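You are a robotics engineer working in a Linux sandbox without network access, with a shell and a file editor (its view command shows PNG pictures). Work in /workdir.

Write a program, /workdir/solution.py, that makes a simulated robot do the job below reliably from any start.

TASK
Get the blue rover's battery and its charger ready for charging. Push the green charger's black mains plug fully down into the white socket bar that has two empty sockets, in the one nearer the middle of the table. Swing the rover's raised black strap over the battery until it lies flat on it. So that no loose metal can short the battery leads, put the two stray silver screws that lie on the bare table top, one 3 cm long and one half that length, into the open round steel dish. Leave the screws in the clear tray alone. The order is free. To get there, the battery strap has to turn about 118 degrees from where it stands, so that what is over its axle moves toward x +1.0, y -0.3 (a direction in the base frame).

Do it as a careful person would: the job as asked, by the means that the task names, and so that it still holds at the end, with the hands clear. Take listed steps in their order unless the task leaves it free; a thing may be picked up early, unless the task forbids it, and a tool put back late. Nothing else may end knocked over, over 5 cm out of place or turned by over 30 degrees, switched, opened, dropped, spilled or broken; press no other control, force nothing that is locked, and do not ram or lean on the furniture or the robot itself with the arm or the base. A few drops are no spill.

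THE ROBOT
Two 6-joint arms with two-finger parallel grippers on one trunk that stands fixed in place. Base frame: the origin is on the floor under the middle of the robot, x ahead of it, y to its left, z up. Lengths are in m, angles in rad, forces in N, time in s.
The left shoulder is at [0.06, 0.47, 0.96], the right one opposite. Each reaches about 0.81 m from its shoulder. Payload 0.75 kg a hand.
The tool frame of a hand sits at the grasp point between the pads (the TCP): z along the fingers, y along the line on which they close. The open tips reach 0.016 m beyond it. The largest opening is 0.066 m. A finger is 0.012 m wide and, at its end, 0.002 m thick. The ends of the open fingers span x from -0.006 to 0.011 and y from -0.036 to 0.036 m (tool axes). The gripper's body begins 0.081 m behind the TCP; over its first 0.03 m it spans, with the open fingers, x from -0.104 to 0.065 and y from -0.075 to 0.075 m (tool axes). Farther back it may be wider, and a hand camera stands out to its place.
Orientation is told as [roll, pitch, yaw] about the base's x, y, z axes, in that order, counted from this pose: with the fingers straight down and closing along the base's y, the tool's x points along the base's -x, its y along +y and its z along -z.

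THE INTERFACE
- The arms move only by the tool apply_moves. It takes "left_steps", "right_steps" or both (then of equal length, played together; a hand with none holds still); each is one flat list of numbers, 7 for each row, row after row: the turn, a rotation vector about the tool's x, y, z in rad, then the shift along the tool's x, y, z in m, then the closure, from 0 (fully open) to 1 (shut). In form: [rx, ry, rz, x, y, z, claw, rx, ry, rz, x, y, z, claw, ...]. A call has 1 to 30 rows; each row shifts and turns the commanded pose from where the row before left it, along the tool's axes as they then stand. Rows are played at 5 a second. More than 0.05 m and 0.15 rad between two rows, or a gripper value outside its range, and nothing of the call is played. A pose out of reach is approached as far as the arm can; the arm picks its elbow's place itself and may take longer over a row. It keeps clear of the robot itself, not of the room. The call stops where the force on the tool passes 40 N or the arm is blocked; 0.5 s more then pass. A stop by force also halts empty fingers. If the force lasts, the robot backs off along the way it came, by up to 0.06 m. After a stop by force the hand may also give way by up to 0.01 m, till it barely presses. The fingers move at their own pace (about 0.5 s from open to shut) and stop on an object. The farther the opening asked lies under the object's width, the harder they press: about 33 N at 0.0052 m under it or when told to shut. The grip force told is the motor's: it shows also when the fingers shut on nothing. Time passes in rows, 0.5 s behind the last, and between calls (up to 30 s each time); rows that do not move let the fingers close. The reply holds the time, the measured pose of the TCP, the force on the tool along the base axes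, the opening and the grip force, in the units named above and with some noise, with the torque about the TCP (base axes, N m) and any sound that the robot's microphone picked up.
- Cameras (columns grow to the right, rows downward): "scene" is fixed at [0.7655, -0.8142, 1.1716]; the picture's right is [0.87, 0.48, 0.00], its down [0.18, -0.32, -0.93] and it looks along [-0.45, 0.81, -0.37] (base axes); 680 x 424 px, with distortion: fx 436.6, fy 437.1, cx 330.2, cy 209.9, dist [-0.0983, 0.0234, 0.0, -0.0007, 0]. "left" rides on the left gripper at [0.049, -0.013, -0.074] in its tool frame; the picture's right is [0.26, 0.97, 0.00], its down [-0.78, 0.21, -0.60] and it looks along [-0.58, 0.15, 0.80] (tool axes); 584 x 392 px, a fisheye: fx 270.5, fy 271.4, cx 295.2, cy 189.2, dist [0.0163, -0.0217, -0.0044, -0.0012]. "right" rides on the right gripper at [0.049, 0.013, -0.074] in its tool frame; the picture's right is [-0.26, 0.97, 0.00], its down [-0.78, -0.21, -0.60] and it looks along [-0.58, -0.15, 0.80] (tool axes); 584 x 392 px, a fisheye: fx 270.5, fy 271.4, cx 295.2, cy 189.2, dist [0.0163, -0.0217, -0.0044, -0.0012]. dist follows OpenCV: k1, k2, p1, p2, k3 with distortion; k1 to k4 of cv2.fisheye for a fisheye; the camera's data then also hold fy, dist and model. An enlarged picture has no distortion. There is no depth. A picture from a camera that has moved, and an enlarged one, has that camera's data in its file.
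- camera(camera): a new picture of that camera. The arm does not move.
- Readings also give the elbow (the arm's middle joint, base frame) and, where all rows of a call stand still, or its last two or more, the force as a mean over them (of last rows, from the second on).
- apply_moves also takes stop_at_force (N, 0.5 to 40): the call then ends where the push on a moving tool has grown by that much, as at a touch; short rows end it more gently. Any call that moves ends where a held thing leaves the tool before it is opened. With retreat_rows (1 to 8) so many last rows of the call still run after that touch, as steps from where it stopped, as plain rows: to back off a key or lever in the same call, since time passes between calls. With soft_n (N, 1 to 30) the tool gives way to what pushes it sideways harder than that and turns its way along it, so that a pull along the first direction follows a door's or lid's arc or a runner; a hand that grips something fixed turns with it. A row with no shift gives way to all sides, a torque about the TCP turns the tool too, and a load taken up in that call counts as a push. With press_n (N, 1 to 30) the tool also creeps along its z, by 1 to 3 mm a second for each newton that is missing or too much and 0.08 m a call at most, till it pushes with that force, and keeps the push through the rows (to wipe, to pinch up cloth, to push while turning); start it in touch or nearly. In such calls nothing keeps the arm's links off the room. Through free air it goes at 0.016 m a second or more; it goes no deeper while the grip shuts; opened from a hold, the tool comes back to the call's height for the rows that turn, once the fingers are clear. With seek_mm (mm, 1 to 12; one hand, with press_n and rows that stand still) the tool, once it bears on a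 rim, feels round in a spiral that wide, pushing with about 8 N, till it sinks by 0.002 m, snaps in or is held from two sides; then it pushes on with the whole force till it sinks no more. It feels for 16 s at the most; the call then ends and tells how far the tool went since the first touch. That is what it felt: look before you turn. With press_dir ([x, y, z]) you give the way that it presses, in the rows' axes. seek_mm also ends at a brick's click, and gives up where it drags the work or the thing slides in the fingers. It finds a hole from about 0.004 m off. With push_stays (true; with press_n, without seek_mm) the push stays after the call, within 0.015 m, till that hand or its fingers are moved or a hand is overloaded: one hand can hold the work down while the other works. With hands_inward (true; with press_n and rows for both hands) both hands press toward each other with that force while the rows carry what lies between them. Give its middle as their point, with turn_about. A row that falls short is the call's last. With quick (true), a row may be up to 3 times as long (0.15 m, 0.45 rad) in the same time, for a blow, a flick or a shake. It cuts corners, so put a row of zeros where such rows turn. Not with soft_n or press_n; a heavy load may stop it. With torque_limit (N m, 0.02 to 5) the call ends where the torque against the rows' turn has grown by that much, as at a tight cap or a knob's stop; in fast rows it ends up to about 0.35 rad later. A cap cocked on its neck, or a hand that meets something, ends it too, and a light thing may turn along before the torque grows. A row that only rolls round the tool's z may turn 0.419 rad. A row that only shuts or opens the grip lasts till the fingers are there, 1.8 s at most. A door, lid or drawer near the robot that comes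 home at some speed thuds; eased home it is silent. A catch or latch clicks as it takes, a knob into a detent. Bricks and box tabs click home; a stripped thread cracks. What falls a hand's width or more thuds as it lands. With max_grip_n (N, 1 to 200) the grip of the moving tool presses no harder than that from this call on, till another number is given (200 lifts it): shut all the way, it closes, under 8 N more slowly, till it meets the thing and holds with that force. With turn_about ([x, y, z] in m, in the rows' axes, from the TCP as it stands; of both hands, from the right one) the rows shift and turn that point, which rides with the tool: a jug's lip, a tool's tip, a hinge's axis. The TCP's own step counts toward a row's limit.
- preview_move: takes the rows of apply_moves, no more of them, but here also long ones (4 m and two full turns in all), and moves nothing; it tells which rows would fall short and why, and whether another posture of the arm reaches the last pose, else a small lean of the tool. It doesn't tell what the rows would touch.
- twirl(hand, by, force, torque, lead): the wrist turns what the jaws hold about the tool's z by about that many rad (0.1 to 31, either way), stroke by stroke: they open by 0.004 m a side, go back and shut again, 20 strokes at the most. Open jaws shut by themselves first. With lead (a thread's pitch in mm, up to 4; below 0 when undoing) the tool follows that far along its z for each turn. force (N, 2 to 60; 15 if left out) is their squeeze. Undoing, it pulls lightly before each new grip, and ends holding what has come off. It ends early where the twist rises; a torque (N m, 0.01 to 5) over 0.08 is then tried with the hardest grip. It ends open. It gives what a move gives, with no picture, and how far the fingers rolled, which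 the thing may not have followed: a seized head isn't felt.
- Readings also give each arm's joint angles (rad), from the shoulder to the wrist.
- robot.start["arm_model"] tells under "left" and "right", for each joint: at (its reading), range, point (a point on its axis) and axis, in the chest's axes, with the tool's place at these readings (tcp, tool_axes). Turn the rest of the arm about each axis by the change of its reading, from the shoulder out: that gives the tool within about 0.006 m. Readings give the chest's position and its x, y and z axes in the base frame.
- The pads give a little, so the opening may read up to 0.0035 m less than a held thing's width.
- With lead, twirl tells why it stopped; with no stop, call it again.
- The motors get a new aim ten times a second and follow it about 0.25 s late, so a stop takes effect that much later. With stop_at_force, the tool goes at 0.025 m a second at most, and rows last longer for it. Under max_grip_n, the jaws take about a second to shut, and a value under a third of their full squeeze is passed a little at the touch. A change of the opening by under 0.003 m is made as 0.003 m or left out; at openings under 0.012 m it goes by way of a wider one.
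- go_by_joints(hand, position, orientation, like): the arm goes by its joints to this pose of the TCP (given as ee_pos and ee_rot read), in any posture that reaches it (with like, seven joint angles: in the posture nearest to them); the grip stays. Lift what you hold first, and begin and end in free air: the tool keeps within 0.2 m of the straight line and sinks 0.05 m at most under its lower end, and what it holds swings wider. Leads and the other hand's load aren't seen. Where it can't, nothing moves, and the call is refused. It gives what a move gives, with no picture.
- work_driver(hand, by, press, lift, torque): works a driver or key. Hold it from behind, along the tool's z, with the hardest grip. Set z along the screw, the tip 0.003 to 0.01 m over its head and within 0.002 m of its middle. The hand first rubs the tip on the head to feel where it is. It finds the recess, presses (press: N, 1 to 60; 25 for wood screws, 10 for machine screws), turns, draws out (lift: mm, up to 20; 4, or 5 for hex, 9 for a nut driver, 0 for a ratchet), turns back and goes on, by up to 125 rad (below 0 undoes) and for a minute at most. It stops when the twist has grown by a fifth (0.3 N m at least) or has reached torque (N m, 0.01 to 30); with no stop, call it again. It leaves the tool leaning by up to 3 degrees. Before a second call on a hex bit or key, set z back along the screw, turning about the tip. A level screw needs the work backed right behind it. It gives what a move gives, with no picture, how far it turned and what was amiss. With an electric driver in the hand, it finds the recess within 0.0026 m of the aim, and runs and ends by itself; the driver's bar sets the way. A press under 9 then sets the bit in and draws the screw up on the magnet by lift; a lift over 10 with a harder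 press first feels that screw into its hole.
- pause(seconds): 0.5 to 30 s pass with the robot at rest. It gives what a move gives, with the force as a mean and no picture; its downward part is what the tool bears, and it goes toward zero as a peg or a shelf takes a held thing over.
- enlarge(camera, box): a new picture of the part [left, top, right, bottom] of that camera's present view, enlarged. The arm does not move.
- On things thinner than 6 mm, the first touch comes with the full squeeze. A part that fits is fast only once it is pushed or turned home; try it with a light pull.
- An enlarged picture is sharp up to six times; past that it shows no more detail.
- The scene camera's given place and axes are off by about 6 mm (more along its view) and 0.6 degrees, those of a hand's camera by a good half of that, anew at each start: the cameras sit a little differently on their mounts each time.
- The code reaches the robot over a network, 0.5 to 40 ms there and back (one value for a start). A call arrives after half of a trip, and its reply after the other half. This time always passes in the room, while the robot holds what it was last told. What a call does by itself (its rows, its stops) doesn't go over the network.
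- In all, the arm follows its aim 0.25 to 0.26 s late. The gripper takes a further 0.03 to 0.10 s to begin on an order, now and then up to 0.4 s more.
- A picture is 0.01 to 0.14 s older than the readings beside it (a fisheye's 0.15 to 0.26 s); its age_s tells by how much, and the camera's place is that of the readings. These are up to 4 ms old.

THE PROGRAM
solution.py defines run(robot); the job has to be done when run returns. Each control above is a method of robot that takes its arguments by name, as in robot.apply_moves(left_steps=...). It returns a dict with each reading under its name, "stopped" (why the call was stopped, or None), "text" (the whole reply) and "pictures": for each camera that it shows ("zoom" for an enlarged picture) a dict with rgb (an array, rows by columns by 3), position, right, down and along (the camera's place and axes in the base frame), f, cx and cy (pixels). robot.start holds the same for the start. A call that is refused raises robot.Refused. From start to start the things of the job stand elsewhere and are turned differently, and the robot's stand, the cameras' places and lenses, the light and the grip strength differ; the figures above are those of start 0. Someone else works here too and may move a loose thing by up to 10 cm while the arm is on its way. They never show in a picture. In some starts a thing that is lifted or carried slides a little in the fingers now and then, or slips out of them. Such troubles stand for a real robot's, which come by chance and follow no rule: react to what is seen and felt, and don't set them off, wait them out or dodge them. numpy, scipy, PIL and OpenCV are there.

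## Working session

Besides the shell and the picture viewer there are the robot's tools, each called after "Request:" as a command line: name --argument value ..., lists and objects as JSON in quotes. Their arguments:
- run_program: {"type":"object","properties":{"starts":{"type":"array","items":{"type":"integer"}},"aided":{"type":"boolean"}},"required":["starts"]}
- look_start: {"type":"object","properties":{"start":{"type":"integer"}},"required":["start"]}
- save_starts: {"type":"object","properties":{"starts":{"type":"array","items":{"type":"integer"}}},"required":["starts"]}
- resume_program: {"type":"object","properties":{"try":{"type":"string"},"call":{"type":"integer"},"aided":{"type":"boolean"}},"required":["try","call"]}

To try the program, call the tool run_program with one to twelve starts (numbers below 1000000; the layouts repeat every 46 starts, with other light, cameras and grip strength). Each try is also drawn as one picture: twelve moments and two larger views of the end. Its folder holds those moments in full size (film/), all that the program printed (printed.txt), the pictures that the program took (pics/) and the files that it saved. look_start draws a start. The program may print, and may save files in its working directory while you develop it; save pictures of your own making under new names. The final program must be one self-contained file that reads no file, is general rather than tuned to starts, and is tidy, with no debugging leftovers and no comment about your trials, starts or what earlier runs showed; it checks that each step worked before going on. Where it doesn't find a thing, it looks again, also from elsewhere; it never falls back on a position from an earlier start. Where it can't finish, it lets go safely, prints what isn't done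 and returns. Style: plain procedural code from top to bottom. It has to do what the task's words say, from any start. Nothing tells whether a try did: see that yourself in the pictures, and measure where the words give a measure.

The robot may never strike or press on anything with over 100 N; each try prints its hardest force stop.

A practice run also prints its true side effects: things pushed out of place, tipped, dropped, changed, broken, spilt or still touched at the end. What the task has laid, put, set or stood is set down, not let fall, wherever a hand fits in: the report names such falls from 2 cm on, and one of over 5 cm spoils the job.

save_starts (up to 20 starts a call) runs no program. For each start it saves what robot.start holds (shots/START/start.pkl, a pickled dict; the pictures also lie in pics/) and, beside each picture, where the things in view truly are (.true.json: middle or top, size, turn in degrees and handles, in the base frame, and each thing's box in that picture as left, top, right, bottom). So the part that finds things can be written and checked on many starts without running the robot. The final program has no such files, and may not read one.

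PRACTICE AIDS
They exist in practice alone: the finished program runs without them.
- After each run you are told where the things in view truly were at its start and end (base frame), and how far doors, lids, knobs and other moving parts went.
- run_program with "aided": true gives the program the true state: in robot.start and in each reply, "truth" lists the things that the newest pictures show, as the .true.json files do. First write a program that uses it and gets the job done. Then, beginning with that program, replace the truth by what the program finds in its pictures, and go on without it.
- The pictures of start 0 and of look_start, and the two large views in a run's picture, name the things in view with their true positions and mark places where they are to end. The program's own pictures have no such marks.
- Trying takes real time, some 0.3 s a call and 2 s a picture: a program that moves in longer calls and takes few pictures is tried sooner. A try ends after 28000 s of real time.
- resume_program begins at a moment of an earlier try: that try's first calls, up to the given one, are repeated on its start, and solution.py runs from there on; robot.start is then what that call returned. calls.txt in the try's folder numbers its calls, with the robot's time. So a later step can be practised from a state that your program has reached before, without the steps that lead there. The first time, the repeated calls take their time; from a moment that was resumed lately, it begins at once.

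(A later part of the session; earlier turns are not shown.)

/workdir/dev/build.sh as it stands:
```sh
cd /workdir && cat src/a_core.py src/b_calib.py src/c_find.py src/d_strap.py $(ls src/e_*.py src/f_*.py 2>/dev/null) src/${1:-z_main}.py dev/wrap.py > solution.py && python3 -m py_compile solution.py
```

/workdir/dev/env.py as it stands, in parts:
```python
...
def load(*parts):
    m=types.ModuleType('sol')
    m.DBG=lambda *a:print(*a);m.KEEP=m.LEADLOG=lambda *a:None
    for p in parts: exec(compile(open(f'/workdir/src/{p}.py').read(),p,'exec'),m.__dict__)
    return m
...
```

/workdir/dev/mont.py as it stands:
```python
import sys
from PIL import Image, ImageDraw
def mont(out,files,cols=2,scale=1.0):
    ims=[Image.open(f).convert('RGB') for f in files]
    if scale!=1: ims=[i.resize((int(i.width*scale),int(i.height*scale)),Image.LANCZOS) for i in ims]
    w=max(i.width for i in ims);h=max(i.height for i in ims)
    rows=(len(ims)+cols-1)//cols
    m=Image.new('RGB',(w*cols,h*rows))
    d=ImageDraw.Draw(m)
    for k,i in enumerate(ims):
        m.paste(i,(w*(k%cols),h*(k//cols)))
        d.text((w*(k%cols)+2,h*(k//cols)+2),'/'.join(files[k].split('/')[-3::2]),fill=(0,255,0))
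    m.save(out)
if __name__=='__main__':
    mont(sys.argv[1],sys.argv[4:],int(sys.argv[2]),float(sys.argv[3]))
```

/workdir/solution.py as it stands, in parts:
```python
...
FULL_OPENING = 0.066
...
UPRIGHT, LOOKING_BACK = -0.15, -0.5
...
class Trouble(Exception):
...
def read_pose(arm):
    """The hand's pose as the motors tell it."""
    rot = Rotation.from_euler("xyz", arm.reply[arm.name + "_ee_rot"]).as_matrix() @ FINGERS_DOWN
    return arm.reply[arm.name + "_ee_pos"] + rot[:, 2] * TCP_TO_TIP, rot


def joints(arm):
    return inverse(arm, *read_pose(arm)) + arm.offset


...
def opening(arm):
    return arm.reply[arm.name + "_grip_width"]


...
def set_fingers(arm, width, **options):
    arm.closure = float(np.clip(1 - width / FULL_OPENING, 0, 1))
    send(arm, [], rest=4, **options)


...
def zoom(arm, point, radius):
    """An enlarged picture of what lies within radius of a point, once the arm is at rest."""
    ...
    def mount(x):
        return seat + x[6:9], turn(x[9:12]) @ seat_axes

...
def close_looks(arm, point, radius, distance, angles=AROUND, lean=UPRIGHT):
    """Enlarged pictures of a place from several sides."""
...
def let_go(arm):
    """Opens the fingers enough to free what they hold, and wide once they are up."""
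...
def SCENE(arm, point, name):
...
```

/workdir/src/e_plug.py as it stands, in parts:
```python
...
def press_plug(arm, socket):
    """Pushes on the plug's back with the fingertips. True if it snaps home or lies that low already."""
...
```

```bash
cd /workdir && P=runs/015_start28; python3 dev/mont.py dev/a.png 3 0.75 $P/pics/193_zoom.png $P/pics/210_zoom.png $P/film/04_236s.png $P/film/05_324s.png $P/film/06_500s.png $P/film/08_849s.png; sed -n '172,175p;186,190p' $P/calls.txt | tr '\n' ' '; python3 - <<'E'
import pickle
start,log,*_=pickle.load(open('/workdir/runs/015_start28/calls.pkl','rb'))
for i in (172,173): print(log[i][2]['text'][-700:]); print(log[i][2]['right_moment'])
E
```

```text
172 285.2 s apply_moves 173 287.6 s apply_moves 174 289.1 s apply_moves 175 289.8 s apply_moves 186 304.4 s apply_moves 187 307.0 s apply_moves 188 309.3 s apply_moves 189 310.7 s apply_moves 190 311.4 s apply_moves ce: [-0.6, -0.4, 0.7]
left_moment: [0.01, 0.01, -0.02]
left_grip_width: 0.0655
left_gripper_force: 0.1
left_joint angles: [0.073, -0.307, 0.0, 1.909, 0.028, 1.496, 0.059]
left_elbow: [0.0261, 0.473, 1.264]
right_ee_pos: [0.3554, -0.3057, 0.8088]
right_ee_rot: [-0.016, -0.091, -0.003]
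right_wrist_force: [-2.6, -5.7, 32.2]
right_moment: [-0.48, 0.5, -0.13]
right_grip_width: 0.0352
right_gripper_force: 32.8
right_joint angles: [0.545, 0.244, 0.0, 2.196, -0.103, 0.635, 0.628]
right_elbow: [0.1719, -0.4021, 1.2371]
right joints allow a turn about the tool's z of: [2.443, -3.665]
chest position: [-0.0005, 0.0002, 0.9599]
chest axes: [[1.0, 0.0, 0.0005], [0.0, 1.0, -0.0001], [-0.0005, 0.0001, 1.0]]
[-0.48, 0.5, -0.13]
1, 0.473, 1.264]
right_ee_pos: [0.355, -0.3054, 0.8071]
right_ee_rot: [-0.016, -0.094, 0.0]
right_wrist_force: [1.2, 2.9, 5.4]
right_moment: [0.0, -0.16, 0.08]
right_grip_width: 0.0352
right_gripper_force: 33.2
right_joint angles: [0.546, 0.246, 0.0, 2.199, -0.106, 0.627, 0.63]
right_elbow: [0.1719, -0.4018, 1.2361]
right joints allow a turn about the tool's z of: [2.443, -3.665]
chest position: [-0.0003, 0.0002, 0.9599]
chest axes: [[1.0, 0.0, 0.0003], [0.0, 1.0, -0.0001], [-0.0003, 0.0001, 1.0]]
stops so far: 1, the hardest at 40 N
stopped in row 4 (right hand): the force on the tool passed its limit at 40 N (the readings are from after the stop); the commanded pose is now the measured one
[0.0, -0.16, 0.08]
```

View /workdir/dev/a.png

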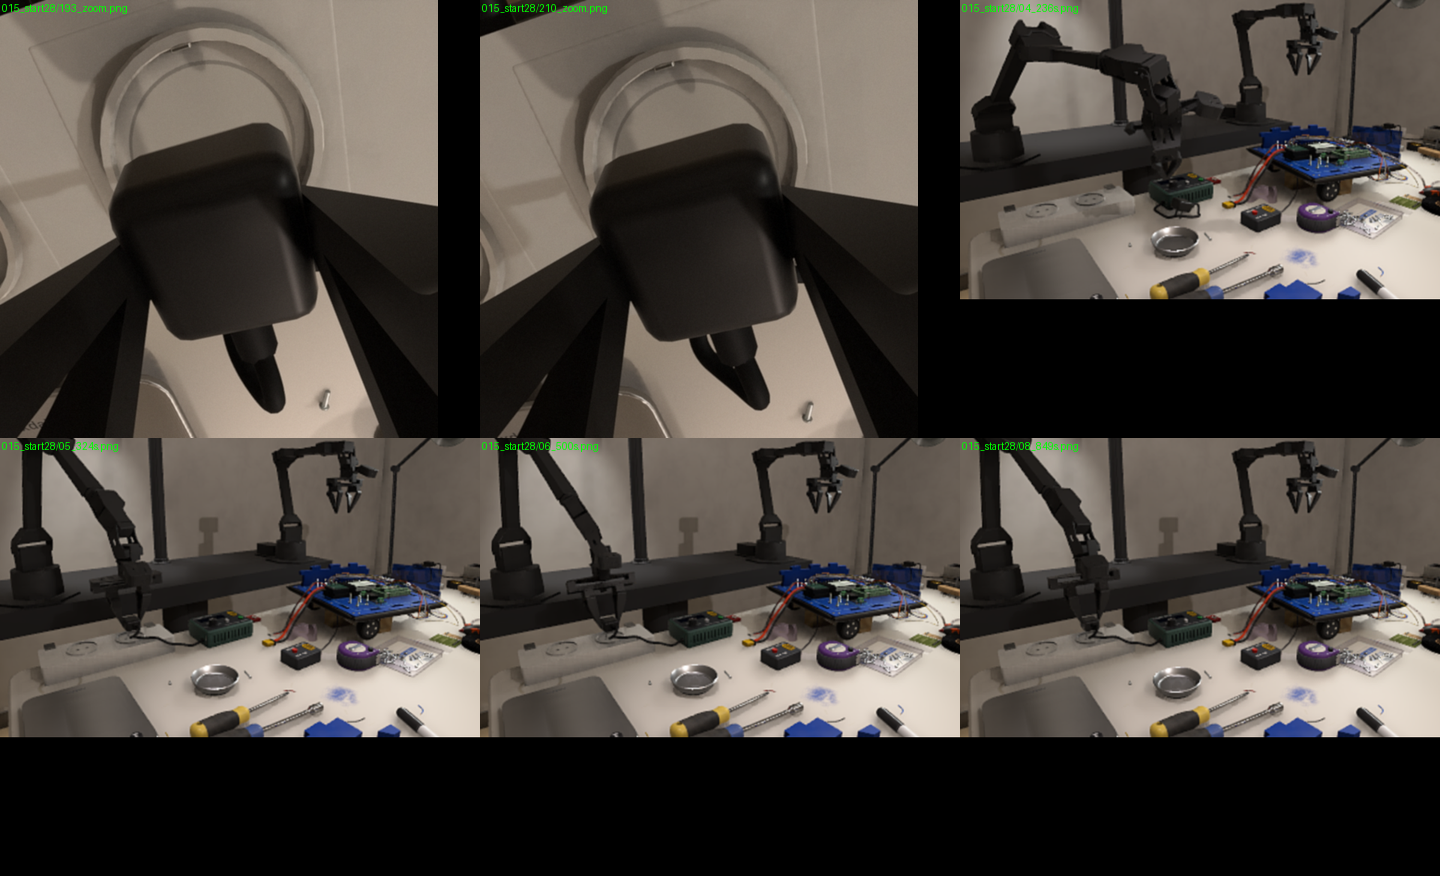

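```bash
cd /workdir && cat > dev/mkres.py <<'E'
"""mkres.py TRY body.py : builds solution.py that restores the right arm's calibration of that try"""
import sys,pickle,numpy as np,os
start,log,truth,kept,lead=pickle.load(open(f'/workdir/runs/{sys.argv[1]}/calls.pkl','rb'))
_,_,shots,arm,socket=[k for k in kept if k[0]=='tour'][0]
r=lambda a:'np.array(%r)'%np.array(a).tolist()
src=open('/workdir/src/z_main.py').read().split('def run(')[0]+f'''
def restored(robot):
    start = robot.start
    arm = SimpleNamespace(robot=robot, name="right", side=1, reply=start, closure=0.0, offset={r(arm.offset)},
                          heading=np.ones(6), extra_lead={r(arm.extra_lead)}, in_step=False, heard="")
    arm.shoulder = {r(arm.shoulder)}
    arm.mount = {r(arm.mount[0])}, {r(arm.mount[1])}
    arm.sent = read_pose(arm)
    arm.aim = joints(arm)
    arm.closure = 1.0 if start["right_gripper_force"] > 5 else 1 - opening(arm) / FULL_OPENING
    pictures = start.setdefault("pictures", {{}})
    for name in ("right", "scene"):
        pictures[name] = robot.camera(camera=name)["pictures"][name]
    return arm, SimpleNamespace(centre={r(socket.centre)}, row={r(socket.row)})
'''+open(sys.argv[2]).read()
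open('/workdir/src/z_res.py','w').write(src)
os.system('sh /workdir/dev/build.sh z_res')
E
cat > dev/body.py <<'E'
def run(robot):
    arm, socket = restored(robot)
    SCENE(arm, socket.centre, 'battery charger plug')
    zoom(arm, socket.centre, 0.06)
    set_fingers(arm, 0.048)
    SCENE(arm, socket.centre, 'battery charger plug')
    let_go(arm)
    SCENE(arm, socket.centre, 'battery charger plug')
    close_looks(arm, socket.centre, 0.06, 0.2, [(0, 0), (1.2, 0.7), (-1.2, -0.7)], lean=LOOKING_BACK)
E
python3 dev/mkres.py 015_start28 dev/body.py
```

```text
(no output)
```

Request:
resume_program --try "015_start28" --call 174 --aided true

```text
start 28: the program ran to its end; ended at 316 s after 21 calls; force stops 1, the hardest at 40 N; side effects: none; picture: runs/016_start28/film.png
truly, at the start (base frame, m): battery charger plug middle [0.481, -0.145, 0.76], turned 180.0 degrees; socket middle [0.352, -0.31, 0.768], turned 90.0 degrees; battery strap middle [0.472, 0.259, 0.88], turned to 120.0 degrees (shut -3.0, open 170.0); long screw middle [0.582, -0.147, 0.742], turned 167.0 degrees; steel parts dish middle [0.58, -0.222, 0.752], turned 92.0 degrees; short screw middle [0.522, -0.289, 0.742], turned 161.0 degrees; charge current dial middle [0.408, -0.121, 0.793], turned to 0.0 degrees (shut 0.0, open 180.0); motor nut middle [0.416, 0.236, 0.827], turned 75.0 degrees; balance wire middle [0.45, 0.121, 0.798]; balance wire middle [0.453, 0.119, 0.799]; balance wire middle [0.456, 0.118, 0.798]; motor nut middle [0.441, 0.228, 0.827], turned 75.0 degrees; balance wire middle [0.458, 0.118, 0.798]; charger mode switch middle [0.407, -0.08, 0.789], slid to 0.0 (shut 0.0, open 0.01); battery power lead middle [0.484, 0.092, 0.799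]; motor nut middle [0.425, 0.265, 0.827], turned 75.0 degrees
truly, at the end (base frame, m): battery charger plug middle [0.352, -0.31, 0.786], turned 90.0 degrees; socket middle [0.352, -0.31, 0.768], turned 90.0 degrees; battery strap middle [0.519, 0.246, 0.852], turned to -0.4 degrees (shut -3.0, open 170.0); long screw middle [0.582, -0.147, 0.742], turned 167.0 degrees; steel parts dish middle [0.58, -0.222, 0.752], turned 92.0 degrees; short screw middle [0.522, -0.289, 0.742], turned 161.0 degrees; battery charger cord middle [0.404, -0.257, 0.775]; charge current dial middle [0.407, -0.121, 0.793], turned to 0.0 degrees (shut 0.0, open 180.0); charger mode switch middle [0.406, -0.08, 0.789], slid to 0.0 (shut 0.0, open 0.01); battery charger middle [0.384, -0.085, 0.762], turned 90.0 degrees; start button middle [0.406, -0.038, 0.788], slid to -0.0 (shut 0.0, open 0.002); balance board lead middle [0.343, 0.011, 0.745]; slotted wall panel middle [0.408, 0.332, 0.849], turned 76.0 degrees; yellow battery plug middle [0.5, -0.021, 0.747], turned -90.0 degrees; white balance plug middle [0.456, 0.023, 0.743], turned 21.0 degrees; balance board middle [0.34, 0.055, 0.744], turned 90.0 degrees
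truly, parts that move: battery strap turns from -3 (shut) to 170 (open) degrees: 120 at the start, -0.4 to 120 on the way, -0.4 at the end; charge current dial turns from 0 (shut) to 180 (open) degrees: 0 at the start, 0 to 0 on the way, 0 at the end; charger mode switch slides from 0 (shut) to 10 (open) mm: 0 at the start, 0 to 0 on the way, 0 at the end; start button slides from 0 (shut) to 2 (open) mm: -0 at the start, -0 to -0 on the way, -0 at the end; drive wheel turns from 0 (shut) to 360 (open) degrees: 0 at the start, 0 to 0 on the way, 0 at the end; organiser lid turns from 0 (shut) to 92 (open) degrees: 91 at the start, 91 to 91 on the way, 91 at the end; main switch slides from 0 (shut) to 10 (open) mm: 0 at the start, 0 to 0 on the way, 0 at the end; kitchen scale tare button slides from 0 (shut) to 2 (open) mm: -0 at the start, -0 to -0 on the way, -0 at the end
```

```bash
cd /workdir && python3 dev/mont.py dev/a.png 4 0.62 $(ls runs/016_start28/pics/*_zoom.png | tail -7)
```

```text
(no output)
```

View /workdir/dev/a.png

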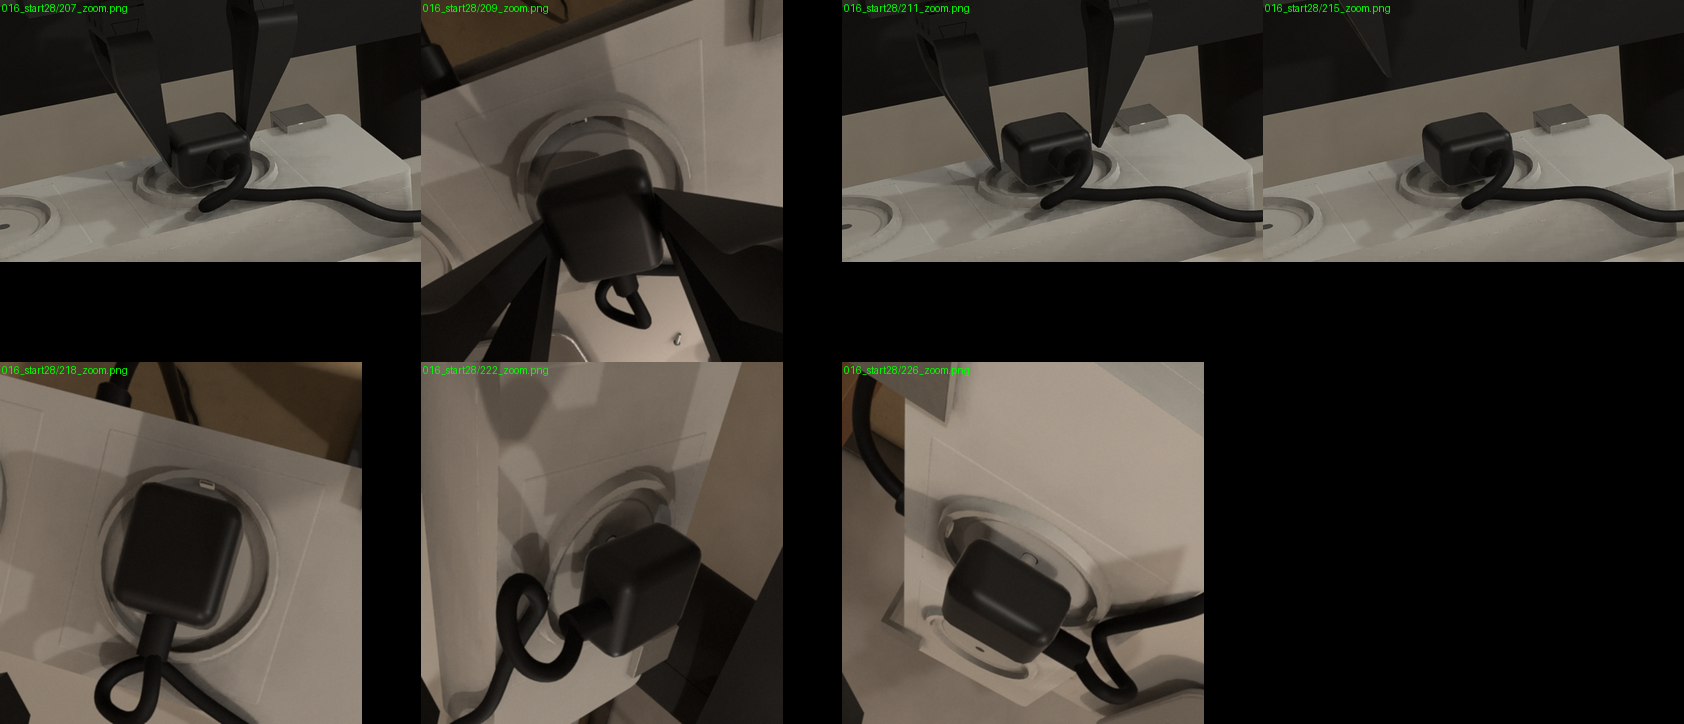

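```bash
cd /workdir && cat > dev/body.py <<'E'
def run(robot):
    arm, socket = restored(robot)
    let_go(arm)
    print(press_plug(arm, socket))
    SCENE(arm, socket.centre, 'battery charger plug')
    let_go(arm)
    print(open('dbg.txt').read())
E
python3 dev/mkres.py 015_start28 dev/body.py
```

```text
(no output)
```

Request:
resume_program --try "015_start28" --call 174 --aided true

```text
start 28: the program ran to its end; ended at 309 s after 17 calls; force stops 1, the hardest at 40 N; side effects: none; picture: runs/017_start28/film.png
truly, at the start (base frame, m): battery charger plug middle [0.481, -0.145, 0.76], turned 180.0 degrees; socket middle [0.352, -0.31, 0.768], turned 90.0 degrees; battery strap middle [0.472, 0.259, 0.88], turned to 120.0 degrees (shut -3.0, open 170.0); long screw middle [0.582, -0.147, 0.742], turned 167.0 degrees; steel parts dish middle [0.58, -0.222, 0.752], turned 92.0 degrees; short screw middle [0.522, -0.289, 0.742], turned 161.0 degrees; charge current dial middle [0.408, -0.121, 0.793], turned to 0.0 degrees (shut 0.0, open 180.0); motor nut middle [0.416, 0.236, 0.827], turned 75.0 degrees; balance wire middle [0.45, 0.121, 0.798]; balance wire middle [0.453, 0.119, 0.799]; balance wire middle [0.456, 0.118, 0.798]; motor nut middle [0.441, 0.228, 0.827], turned 75.0 degrees; balance wire middle [0.458, 0.118, 0.798]; charger mode switch middle [0.407, -0.08, 0.789], slid to 0.0 (shut 0.0, open 0.01); battery power lead middle [0.484, 0.092, 0.799]; motor nut middle [0.425, 0.265, 0.827], turned 75.0 degrees
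truly, at the end (base frame, m): battery charger plug middle [0.352, -0.31, 0.782], turned 90.0 degrees; socket middle [0.352, -0.31, 0.768], turned 90.0 degrees; battery strap middle [0.519, 0.246, 0.852], turned to -0.4 degrees (shut -3.0, open 170.0); long screw middle [0.582, -0.147, 0.742], turned 167.0 degrees; steel parts dish middle [0.58, -0.222, 0.752], turned 92.0 degrees; short screw middle [0.522, -0.289, 0.742], turned 161.0 degrees; battery charger cord middle [0.404, -0.257, 0.774]; charge current dial middle [0.407, -0.121, 0.793], turned to 0.0 degrees (shut 0.0, open 180.0); charger mode switch middle [0.406, -0.08, 0.789], slid to 0.0 (shut 0.0, open 0.01); battery charger middle [0.384, -0.085, 0.762], turned 90.0 degrees; slotted wall panel middle [0.408, 0.332, 0.849], turned 76.0 degrees; kitchen scale middle [0.57, -0.455, 0.749], turned 90.0 degrees; start button middle [0.406, -0.038, 0.788], slid to -0.0 (shut 0.0, open 0.002); kitchen scale tare button middle [0.656, -0.4, 0.759], slid to -0.0 (shut 0.0, open 0.002); wire offcut middle [0.662, -0.359, 0.741], turned -32.0 degrees; rover battery middle [0.518, 0.267, 0.839], turned 76.0 degrees
truly, parts that move: battery strap turns from -3 (shut) to 170 (open) degrees: 120 at the start, -0.4 to 120 on the way, -0.4 at the end; charge current dial turns from 0 (shut) to 180 (open) degrees: 0 at the start, 0 to 0 on the way, 0 at the end; charger mode switch slides from 0 (shut) to 10 (open) mm: 0 at the start, 0 to 0 on the way, 0 at the end; start button slides from 0 (shut) to 2 (open) mm: -0 at the start, -0 to -0 on the way, -0 at the end; kitchen scale tare button slides from 0 (shut) to 2 (open) mm: -0 at the start, -0 to -0 on the way, -0 at the end
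True
12 push 4.2  tip [ 350.1 -302.   807.6] err [ 1.5 -0.1  8.2] F [-2.0, -1.4, 30.1] w 0.0126 None
13 push 0.2  snap tip [ 350.1 -301.7  803.6] err [1.6 0.2 9.2] F [-4.9, -3.1, 32.7] w 0.0126 None
15    true battery charger plug [0.352, -0.31, 0.782] 90.0 0
```

```bash
cd /workdir && f(){ sed -E 's/ None$//; s/ tip \[[^]]*\]//; s/ +/ /g; s/ F \[[^]]*\]//' runs/$1/dbg.txt | awk -v a=$2 -v b=$3 '$1>=a && $1<=b' | cut -c1-100; echo; }; f 015_start24 176 200; f 015_start18 176 201 | grep -v over\ screw;  f 015_start18 220 244| grep -v over\ screw; f 015_start10 96 175 | head -12; grep stop runs/015_start7/dbg.txt | head -1 | cut -c1-60
```

```text
178 screw long screw [ 0.6304 -0.1487 0.742 ] 312 0.5637 0.6112
178 grasp skew 40 pitch -28 roll 0 over -0.0224 [ 0.61 1.14 0.77 -0.43 0.9 0.97]
184 screw long screw [ 0.6304 -0.1492 0.742 ] 312 0.6442 0.6442
189 over screw err [-1.9 -1.1 -3.8] w 0.0216
190 over screw err [-1.4 -2.1 -3.7] w 0.0216
191 over screw err [-0. -1.3 -1.1] w 0.0216
192 touch 3.7 err [ 0.9 -0.7 1.7] w 0.0216
193 touch 2.5 err [ 1.2 -0.3 2.5] w 0.0216
194 touch 1.4 err [ 1.8 -0. 3.4] w 0.0216
195 touch 0.8 err [1.7 0.1 4.8] w 0.022
196 true long screw [0.63, -0.155, 0.742] 129.0 3
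197 soft err [3.8 1.7 8. ] w 0.0007
198 shut 4.8 err [3.9 1.9 8.1] w 0.0007
199 true long screw [0.637, -0.154, 0.742] 172.0 3
200 lifted err [1.4 1.2 2.1] w 0.0
200 TROUBLE the long screw was not gripped

177 screw long screw [ 0.5842 -0.1041 0.742 ] 306 0.6232 0.6584
177 grasp skew 45 pitch -22 roll 0 over -0.0941 [ 0.7 1.15 0.72 -0.35 1.03 0.99]
182 screw long screw [ 0.5842 -0.1041 0.742 ] 306 0.7326 0.7326
191 touch -0.0 err [-0.4 -1.2 -2. ] w 0.0227
192 touch -2.0 err [-0.4 -0.9 -2. ] w 0.0227
193 touch -2.8 err [ 0.2 -0.7 -0.8] w 0.023
194 touch -2.9 err [ 0.5 -0.4 1.1] w 0.023
195 touch -2.9 err [ 0.8 -0.1 3.1] w 0.023
196 touch -3.0 err [1.1 0.2 5. ] w 0.0235
197 true long screw [0.57, -0.094, 0.742] 123.0 3
198 soft err [ 1. -1. 4.9] w 0.0207
199 shut -2.3 err [ 2.5 -0.1 5. ] w 0.0
200 true long screw [0.581, -0.088, 0.742] -179.0 120
201 lifted err [-1.9 -0.4 -2. ] w 0.0
201 TROUBLE the long screw was not gripped

221 screw long screw [ 0.5952 -0.0976 0.742 ] 0 0.7407 0.7923
221 grasp skew 11 pitch -22 roll 0 over -0.1139 [ 0.66 1.13 0.76 -0.22 0.9 0.57]
225 screw long screw [ 0.5952 -0.0966 0.742 ] 0 0.8715 0.8715
234 touch -0.3 err [-0.8 0. -2.3] w 0.0154
235 touch -2.4 err [-1. -0.5 -2.4] w 0.0154
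236 touch -2.5 err [-0.6 -0.2 -0.5] w 0.0154
237 touch -2.5 err [0.4 0.7 1.5] w 0.0154
238 touch -2.9 err [0.7 0.9 3.1] w 0.0154
239 touch -2.9 err [1.1 1.1 5.1] w 0.0157
240 true long screw [0.581, -0.088, 0.742] -179.0 120
241 stop stopped in row 4 (right hand): the held thing left the tool; the commanded pose is now the 
241 soft err [0. 0. 0.] w 0.0 stopped in row 4 (right hand): the held thing left the tool; the comma
242 shut 1.2 err [-0.1 0.2 0.2] w 0.0
243 true long screw [0.584, -0.086, 0.742] -173.0 120
244 lifted err [ 5. -1.3 6.5] w 0.0
244 TROUBLE the long screw was not gripped

96 level right 0.0025
105 plug [ 0.3038 -0.0093 0.7573] [ -9.7 5. -11.4] 0.2
105 plug [ 0.2866 -0.0083 0.7913] [-92.1 -0.1 8. ] 0.1667
114 plug [ 0.6281 -0.0084 0.7943] [-16.6 -32.2 23.5] 0.2333
114 plug [ 0.6302 -0.0094 0.7907] [124.9 -43.7 -11.7] 0.2667
123 plug [ 0.311 -0.1039 0.7955] [80.5 6.9 22.5] 0.275
123 plug [ 0.3262 -0.1089 0.7953] [ 2.8 28.3 5.5] 0.35
132 plug [ 0.6887 -0.3182 0.7694] [142.7 -29.1 16.7] 0.4333
132 plug [ 0.6878 -0.3196 0.7715] [158.3 -25.8 21.5] 0.5833
132 TROUBLE the plug was not found
174 plug [ 0.5013 -0.2233 0.7711] [-103.6 2.8 -0.9] 0.9833
174 plug [ 0.5012 -0.2232 0.771 ] [-103.4 2.9 -0.5] 0.9833
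192 stop stopped in row 1 (right hand): the force on the too
```

```bash
cd /workdir && wc -l src/*.py dev/wrap.py && cat dev/build.sh && cat src/a_core.py
```

```text
  384 src/a_core.py
  101 src/b_calib.py
  308 src/c_find.py
  128 src/d_strap.py
  211 src/e_plug.py
  216 src/f_screw.py
   32 src/z_main.py
   42 src/z_res.py
   15 src/z_test.py
   20 src/z_tour.py
   53 dev/wrap.py
 1510 total
cd /workdir && cat src/a_core.py src/b_calib.py src/c_find.py src/d_strap.py $(ls src/e_*.py src/f_*.py 2>/dev/null) src/${1:-z_main}.py dev/wrap.py > solution.py && python3 -m py_compile solution.py
"""Plugs the charger in, clears two stray screws into the dish and folds the battery strap down.

Each arm first calibrates itself from its own camera. From then on all poses are true poses in the
base frame. A hand's pose is (tip, rot), where tip lies midway between the ends of the fingers.
"""
from itertools import product
from types import SimpleNamespace

import cv2
import numpy as np
from scipy import ndimage
from scipy.optimize import least_squares
from scipy.spatial.transform import Rotation

# The robot.
UPPER_ARM, FOREARM, WRIST_TO_TIP, TCP_TO_TIP = 0.3059, 0.3, 0.2158, 0.016
ELBOW_KINK = 0.1959
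FULL_OPENING = 0.066
FINGER_CORNER = np.array([0.0078, 0.0334, 0.0003])
PAD_MIDDLE = np.array([0.0025, 0.0, 0.0])
FINGERS_DOWN = np.diag([-1.0, 1.0, -1.0])
TOOL_ON_WRIST = np.array([[0.0, 0.0, 1.0], [0.0, 1.0, 0.0], [-1.0, 0.0, 0.0]])
X, Y, UP = np.eye(3)
CLEAR_HEIGHT, FARTHEST = 0.835, 0.76
UPRIGHT, LOOKING_BACK = -0.15, -0.5

# The things: heights over the floor and sizes.
TABLE, SOCKET_FACE, DISH_RIM, BATTERY_TOP = 0.74, 0.7797, 0.763, 0.853
PIN_SPACING, PIN_LENGTH = 0.019, 0.019
PLUG_HALF, PLUG_ROUNDING = np.array([0.0177, 0.0197, 0.0118]), 0.0054
SOCKET_BAR_HALF = np.array([0.18, 0.043])
DISH_RADIUS, DISH_FLOOR = 0.0445, 0.7467
SCREWS = {"long screw": 0.03, "short screw": 0.014}
SCREW_OPENING, SCREW_AREA = 0.013, 45e-6
LABEL_WHITE, LABEL_GREEN, LABEL_WIDTH = 0.08, 0.06, 0.042
HINGE_ALONG, HINGE_ACROSS = -0.01, -0.0246


class Trouble(Exception):
    """A step did not work."""


# ---------------------------------------------------------------- geometry

def turn(vector):
    return Rotation.from_rotvec(vector).as_matrix()


def turn_vector(matrix):
    return Rotation.from_matrix(matrix).as_rotvec()


def unit(v):
    return v / np.linalg.norm(v, axis=-1, keepdims=True)


def heading_of(v):
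    return np.arctan2(v[1], v[0])


def along(angle):
    return np.array([np.cos(angle), np.sin(angle), 0.0])


def wrapped(angle, period=2 * np.pi):
    return (angle + period / 2) % period - period / 2


def forward(arm, q):
    """The hand's pose at six joint angles."""
    base = turn(UP * arm.side * q[0])
    upper = base @ turn(Y * (q[1] + ELBOW_KINK - np.pi / 2))
    fore = base @ turn(Y * (q[1] + q[2] - np.pi / 2))
    wrist = Rotation.from_euler("XYX", [arm.side * q[3], q[4], arm.side * q[5]]).as_matrix()
    rot = fore @ wrist @ TOOL_ON_WRIST
    return arm.shoulder + upper[:, 0] * UPPER_ARM + fore[:, 0] * FOREARM + rot[:, 2] * WRIST_TO_TIP, rot


def inverse(arm, tip, rot):
    """The joint angles for a pose; a stretched arm where the pose is too far off."""
    wrist = tip - rot[:, 2] * WRIST_TO_TIP - arm.shoulder
    span = min(np.linalg.norm(wrist), UPPER_ARM + FOREARM - 1e-6)
    bend = np.arccos((span ** 2 - UPPER_ARM ** 2 - FOREARM ** 2) / (2 * UPPER_ARM * FOREARM))
    rise = np.arcsin(unit(wrist)[2]) + np.arctan2(FOREARM * np.sin(bend), UPPER_ARM + FOREARM * np.cos(bend))
    shoulder, elbow = np.pi / 2 - ELBOW_KINK - rise, bend + ELBOW_KINK
    fore = turn(UP * heading_of(wrist)) @ turn(Y * (shoulder + elbow - np.pi / 2))
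    roll, pitch, twist = Rotation.from_matrix(fore.T @ rot @ TOOL_ON_WRIST.T).as_euler("XYX")
    return np.array([arm.side * heading_of(wrist), shoulder, elbow, arm.side * roll, pitch, arm.side * twist])


def reachable(arm, tip, rot):
    """True if the pose keeps clear of the joints' ends and of the stretched arm and wrist."""
    q = inverse(arm, tip, rot) - arm.offset
    return q[1] < 1.17 and 0.72 < q[2] < 2.7 and abs(q[3]) < 1.3 and 0.2 < q[4] < 2.05 and abs(q[5]) < 2.8


def outward(arm, point):
    return heading_of(point - arm.shoulder)


def leaning(arm, point, yaw, lean=0.0, sideways=0.0):
    """Fingers down at this yaw, then leant so that they point away from the shoulder."""
    out = outward(arm, point)
    return turn(along(out) * sideways) @ turn(along(out - np.pi / 2) * lean) @ turn(UP * yaw) @ FINGERS_DOWN


# ---------------------------------------------------------------- moving

def new_arm(robot, name):
    side = 1 if name == "right" else -1
    start = robot.start
    arm = SimpleNamespace(robot=robot, name=name, side=side, reply=start, closure=0.0, offset=np.zeros(6),
                          heading=np.ones(6), extra_lead=np.zeros((2, 6)), in_step=False, heard="")
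    arm.shoulder = np.array(start["arm_model"][name]["point"][1]) + start["chest position"]
    tip, rot = arm.sent = read_pose(arm)
    picture = start["pictures"][name]
    arm.mount = rot.T @ (picture["position"] - tip), rot.T @ picture_axes(picture)
    arm.aim = joints(arm)
    return arm


def read_pose(arm):
    """The hand's pose as the motors tell it."""
    rot = Rotation.from_euler("xyz", arm.reply[arm.name + "_ee_rot"]).as_matrix() @ FINGERS_DOWN
    return arm.reply[arm.name + "_ee_pos"] + rot[:, 2] * TCP_TO_TIP, rot


def joints(arm):
    return inverse(arm, *read_pose(arm)) + arm.offset


def pose(arm):
    return forward(arm, joints(arm))


def opening(arm):
    return arm.reply[arm.name + "_grip_width"]


def sag_and_friction(arm, q):
    """How far each joint's command has to run ahead against its sag, and against its friction."""
    reach = np.linalg.norm((forward(arm, q)[0] - arm.shoulder)[:2]) - 0.38
    return (np.array([0, -0.0095 - 0.04 * reach, 0.002 + 0.02 * reach, 0, 0, 0]),
            np.array([0.003, 0.018 + 0.022 * reach, 0.008, 0.004, 0.004, 0.004]))


def lead(arm, q):
    sag, friction = sag_and_friction(arm, q)
    return sag + arm.heading * friction + np.where(arm.heading > 0, *arm.extra_lead)


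def send(arm, poses, rest=0, **options):
    """Commands these poses in turn, then some rows of rest. False if the robot stopped on the way."""
    rows = []
    for tip, rot in poses:
        last_tip, last_rot = arm.sent
        shift = tip - last_tip - (rot - last_rot)[:, 2] * TCP_TO_TIP
        twist = turn_vector(last_rot.T @ rot)
        count = int(max(np.linalg.norm(shift) / 0.048, np.linalg.norm(twist) / 0.145)) + 1
        for k in range(count):
            rows.append([*twist / count, *(last_rot @ turn(twist * k / count)).T @ shift / count, arm.closure])
        arm.sent = tip, rot
    rows += [[0.0] * 6 + [arm.closure]] * rest
    for first in range(0, len(rows), 30):
        steps = [float(value) for row in rows[first:first + 30] for value in row]
        arm.reply = arm.robot.apply_moves(**{arm.name + "_steps": steps}, **options)
        arm.heard += "".join(arm.reply["text"].partition("heard:")[2].splitlines()[:1])
        if arm.reply["stopped"] or "out of reach" in arm.reply["text"]:
            DBG('stop', arm.reply["text"].splitlines()[-1][:110])
            arm.aim, arm.in_step = joints(arm), False
            arm.sent = forward(arm, arm.aim - arm.offset + sag_and_friction(arm, arm.aim)[0])
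            return False
    return True


def follow(arm, path, free=True, **options):
    """Leads the joints along a path. In free air it also learns how far they trail."""
    poses, driven = [], np.zeros(6)
    for q in path:
        step = q - arm.aim
        heading = np.where(np.abs(step) > 2e-4, np.sign(step), arm.heading)
        driven = np.where(heading == arm.heading, driven, 0) + np.abs(step)
        arm.heading, arm.aim = heading, q
        poses.append(forward(arm, q - arm.offset + lead(arm, q)))
    done = send(arm, poses, **options)
    LEADLOG(arm, driven, free and done and arm.in_step)
    if done and free and arm.in_step:
        short = np.clip(arm.aim - joints(arm), -0.01, 0.01) * (driven > 0) * 0.7
        arm.extra_lead[(arm.heading < 0).astype(int), np.arange(6)] += short
        arm.extra_lead = np.clip(arm.extra_lead, -0.03, 0.03)
    return done


def eased(steps):
    """Fractions of a way of so many steps, with a slower start and end."""
    t = np.linspace(0, 1, int(steps * 1.25) + 2)[1:]
    return t - 0.4 * np.sin(2 * np.pi * t) / (2 * np.pi)


def glide(arm, tip, rot=None, step=0.03, **options):
    """Moves the fingertips along a straight line, with the wrist turning the way its joints allow."""
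    start_tip, start_rot = forward(arm, arm.aim)
    rot = start_rot if rot is None else rot
    start, goal = arm.aim, inverse(arm, tip, rot)
    path = []
    for t in eased(max(np.linalg.norm(tip - start_tip) / step, np.abs(goal - start)[3:].max() / (4 * step))):
        between = forward(arm, start + (goal - start) * t)[1]
        path.append(inverse(arm, start_tip + (tip - start_tip) * t, between))
    return follow(arm, path, **options)


def swing(arm, tip, rot, step=0.035):
    """Moves joint by joint, without letting the fingertips sink below both ends of the way."""
    start, goal = arm.aim, inverse(arm, tip, rot)
    start_tip = forward(arm, start)[0]
    path = []
    for t in eased(max(np.linalg.norm(tip - start_tip), 0.32 * np.abs(goal - start).max()) / step):
        between, turned = forward(arm, start + (goal - start) * t)
        path.append(inverse(arm, between + UP * max(min(tip[2], start_tip[2]) - between[2], 0), turned))
    return follow(arm, path)


def settle(arm, tolerance=0.001, tries=5):
    """Corrects the joints until the hand stands at its aim."""
    goal = arm.aim
    for _ in range(tries):
        now = joints(arm)
        if np.linalg.norm(pose(arm)[0] - forward(arm, goal)[0]) < tolerance and np.abs(goal - now).max() < 0.01:
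            break
        arm.aim = np.where(np.abs(goal - now) > 0.0012, now, goal)
        follow(arm, [goal], rest=1)
    arm.aim = goal


def set_fingers(arm, width, **options):
    arm.closure = float(np.clip(1 - width / FULL_OPENING, 0, 1))
    send(arm, [], rest=4, **options)


def get_in_step(arm, tip, rot):
    """Goes to a pose by an absolute move in free air, after which the commanded pose is known again."""
    q = inverse(arm, tip, rot)
    tip, rot = arm.sent = forward(arm, q - arm.offset + sag_and_friction(arm, q)[0])
    angles = Rotation.from_matrix(rot @ FINGERS_DOWN).as_euler("xyz")
    arm.reply = arm.robot.go_by_joints(hand=arm.name, position=(tip - rot[:, 2] * TCP_TO_TIP).tolist(),
                                       orientation=angles.tolist(), like=np.insert(q - arm.offset, 2, 0).tolist())
    arm.aim, arm.in_step = joints(arm), not arm.reply["stopped"]


def way_back(rot):
    """The direction in which the hand draws back from its work, scaled to rise by one."""
    return (UP - rot[:, 2]) / (1 - rot[2, 2])


def rise(arm):
    """Draws the hand back into the free air over the bench's things."""
    for _ in range(3):
        tip, rot = forward(arm, arm.aim)
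        if tip[2] > CLEAR_HEIGHT - 0.01 or glide(arm, tip + way_back(rot) * (CLEAR_HEIGHT - tip[2]), step=0.012):
            break
    if not arm.in_step:
        tip, rot = pose(arm)
        get_in_step(arm, tip + way_back(rot) * 0.01, rot)


def travel(arm, tip, rot):
    """Goes to a pose by way of the free air, and more slowly if the joints' friction sets off a stop."""
    above = tip + way_back(rot) * max(CLEAR_HEIGHT - tip[2], 0)
    for step in (0.035, 0.018, 0.01):
        rise(arm)
        if swing(arm, above, rot, step) and (tip[2] >= above[2] or glide(arm, tip, rot, step=step / 3)):
            return
    raise Trouble("the arm was stopped on its way")


# ---------------------------------------------------------------- looking

def picture_axes(picture):
    return Rotation.from_matrix(np.transpose([picture["right"], picture["down"], picture["along"]])).as_matrix()


def place_camera(arm, shot):
    """Gives a shot the camera's place and axes, from the joint readings that it was taken at."""
    shot.hand = tip, rot = forward(arm, shot.readings + arm.offset)
    shot.eye, shot.axes = tip + rot @ arm.mount[0], rot @ arm.mount[1]
    return shot


def as_shot(arm, picture):
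    shot = SimpleNamespace(rgb=picture["rgb"], focal=np.array([picture["f"], picture.get("fy", picture["f"])]),
                           centre=np.array([picture["cx"], picture["cy"]]), dist=picture.get("dist"),
                           readings=inverse(arm, *read_pose(arm)), opening=opening(arm))
    return place_camera(arm, shot)


def look(arm):
    """A whole picture of the hand's camera, once the arm is at rest."""
    arm.reply = arm.robot.pause(seconds=0.5)
    return as_shot(arm, arm.robot.camera(camera=arm.name)["pictures"][arm.name])


def zoom(arm, point, radius):
    """An enlarged picture of what lies within radius of a point, once the arm is at rest."""
    arm.reply = arm.robot.pause(seconds=0.5)
    whole = as_shot(arm, arm.robot.start["pictures"][arm.name])
    size = np.array(whole.rgb.shape[1::-1])
    half = np.clip(whole.focal[0] * np.arctan(radius / np.linalg.norm(point - whole.eye)), 30, 150)
    middle = np.clip(project(whole, point), half, size - half)
    box = [int(value) for value in (*middle - half, *middle + half)]
    return as_shot(arm, arm.robot.enlarge(camera=arm.name, box=box)["pictures"]["zoom"])


def fisheye_radius(shot, angle):
    return angle * np.polyval([*shot.dist[::-1], 1], angle ** 2)


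def to_pixels(shot, local):
    """Pixels of points given in the camera's own axes."""
    if shot.dist is None:
        return local[..., :2] / np.maximum(local[..., 2:], 1e-6) * shot.focal + shot.centre
    off_axis = np.linalg.norm(local[..., :2], axis=-1, keepdims=True) + 1e-12
    angle = np.minimum(np.arctan2(off_axis, local[..., 2:]), 1.3)
    return local[..., :2] / off_axis * fisheye_radius(shot, angle) * shot.focal + shot.centre


def project(shot, points):
    return to_pixels(shot, (points - shot.eye) @ shot.axes)


def local_rays(shot, pixels):
    flat = (pixels - shot.centre) / shot.focal
    if shot.dist is not None:
        radius = np.linalg.norm(flat, axis=-1, keepdims=True) + 1e-12
        angles = np.linspace(0, 1.3, 400)
        flat = flat / radius * np.tan(np.interp(radius, fisheye_radius(shot, angles), angles))
    return unit(np.concatenate([flat, np.ones_like(flat[..., :1])], axis=-1))


def on_level(shot, pixels, height):
    """Where the pixels' rays meet a level plane."""
    rays = local_rays(shot, pixels) @ shot.axes.T
    return shot.eye + rays * (height - shot.eye[2]) / np.minimum(rays[..., 2:], -1e-3)


def level_grid(middle, half, cell):
    """Points of a level square, laid out like a picture with x to the right and y downward."""
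    offsets = np.arange(-round(half / cell), round(half / cell) + 1) * cell
    return middle + offsets[None, :, None] * X + offsets[:, None, None] * Y


def sample(image, pixels, method=cv2.INTER_LINEAR):
    pixels = pixels.astype(np.float32)
    return cv2.remap(image, pixels[..., 0], pixels[..., 1], method)


def shown(shot, points):
    """Which of these points lie in the picture, clear of the fingers."""
    local = (points - shot.eye) @ shot.axes
    pixels = to_pixels(shot, local)
    inside = np.all((pixels > 1) & (pixels < np.array(shot.rgb.shape[1::-1]) - 2), axis=-1) & (unit(local)[..., 2] > 0.55)
    tip, rot = shot.hand
    eye, rays = (shot.eye - tip) @ rot, (points - shot.eye) @ rot
    at_tips = eye - rays * eye[2] / np.maximum(rays[..., 2:], 1e-6)
    outside = np.abs(at_tips[..., 1]) - shot.opening / 2
    at_pad = eye + rays * (np.sign(rays[..., 1:2]) * (shot.opening / 2 - 0.002) - eye[1]) / (rays[..., 1:2] + 1e-12)
    return inside & ((outside < -0.002) | (at_tips[..., 0] > 0.01 - 0.2 * outside)
                     | (at_pad[..., 0] < 0.35 * at_pad[..., 2] - 0.005))


def from_above(shot, grid):
    """A picture laid onto a level grid, and where that shows the grid from steeply enough."""
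    return sample(shot.rgb, project(shot, grid)), shown(shot, grid) & (unit(grid - shot.eye)[..., 2] < -0.5)


def stance(arm, point, distance, twist, sideways, least_lean):
    """The least leaning pose from which the camera sees a point, clear of the fingers, at this distance."""
    sight = arm.mount[1] @ unit(np.array([0.0, -0.33, 1.0]))
    for lean in np.arange(least_lean, 1.1, 0.05):
        rot = leaning(arm, point, outward(arm, point) + twist, lean, sideways)
        tip = point - rot @ (sight * distance + arm.mount[0])
        tip = tip + rot @ sight * max(CLEAR_HEIGHT - tip[2], 0) / min(rot[2] @ sight, -0.3)
        if reachable(arm, tip, rot):
            return tip, rot
    return None
```

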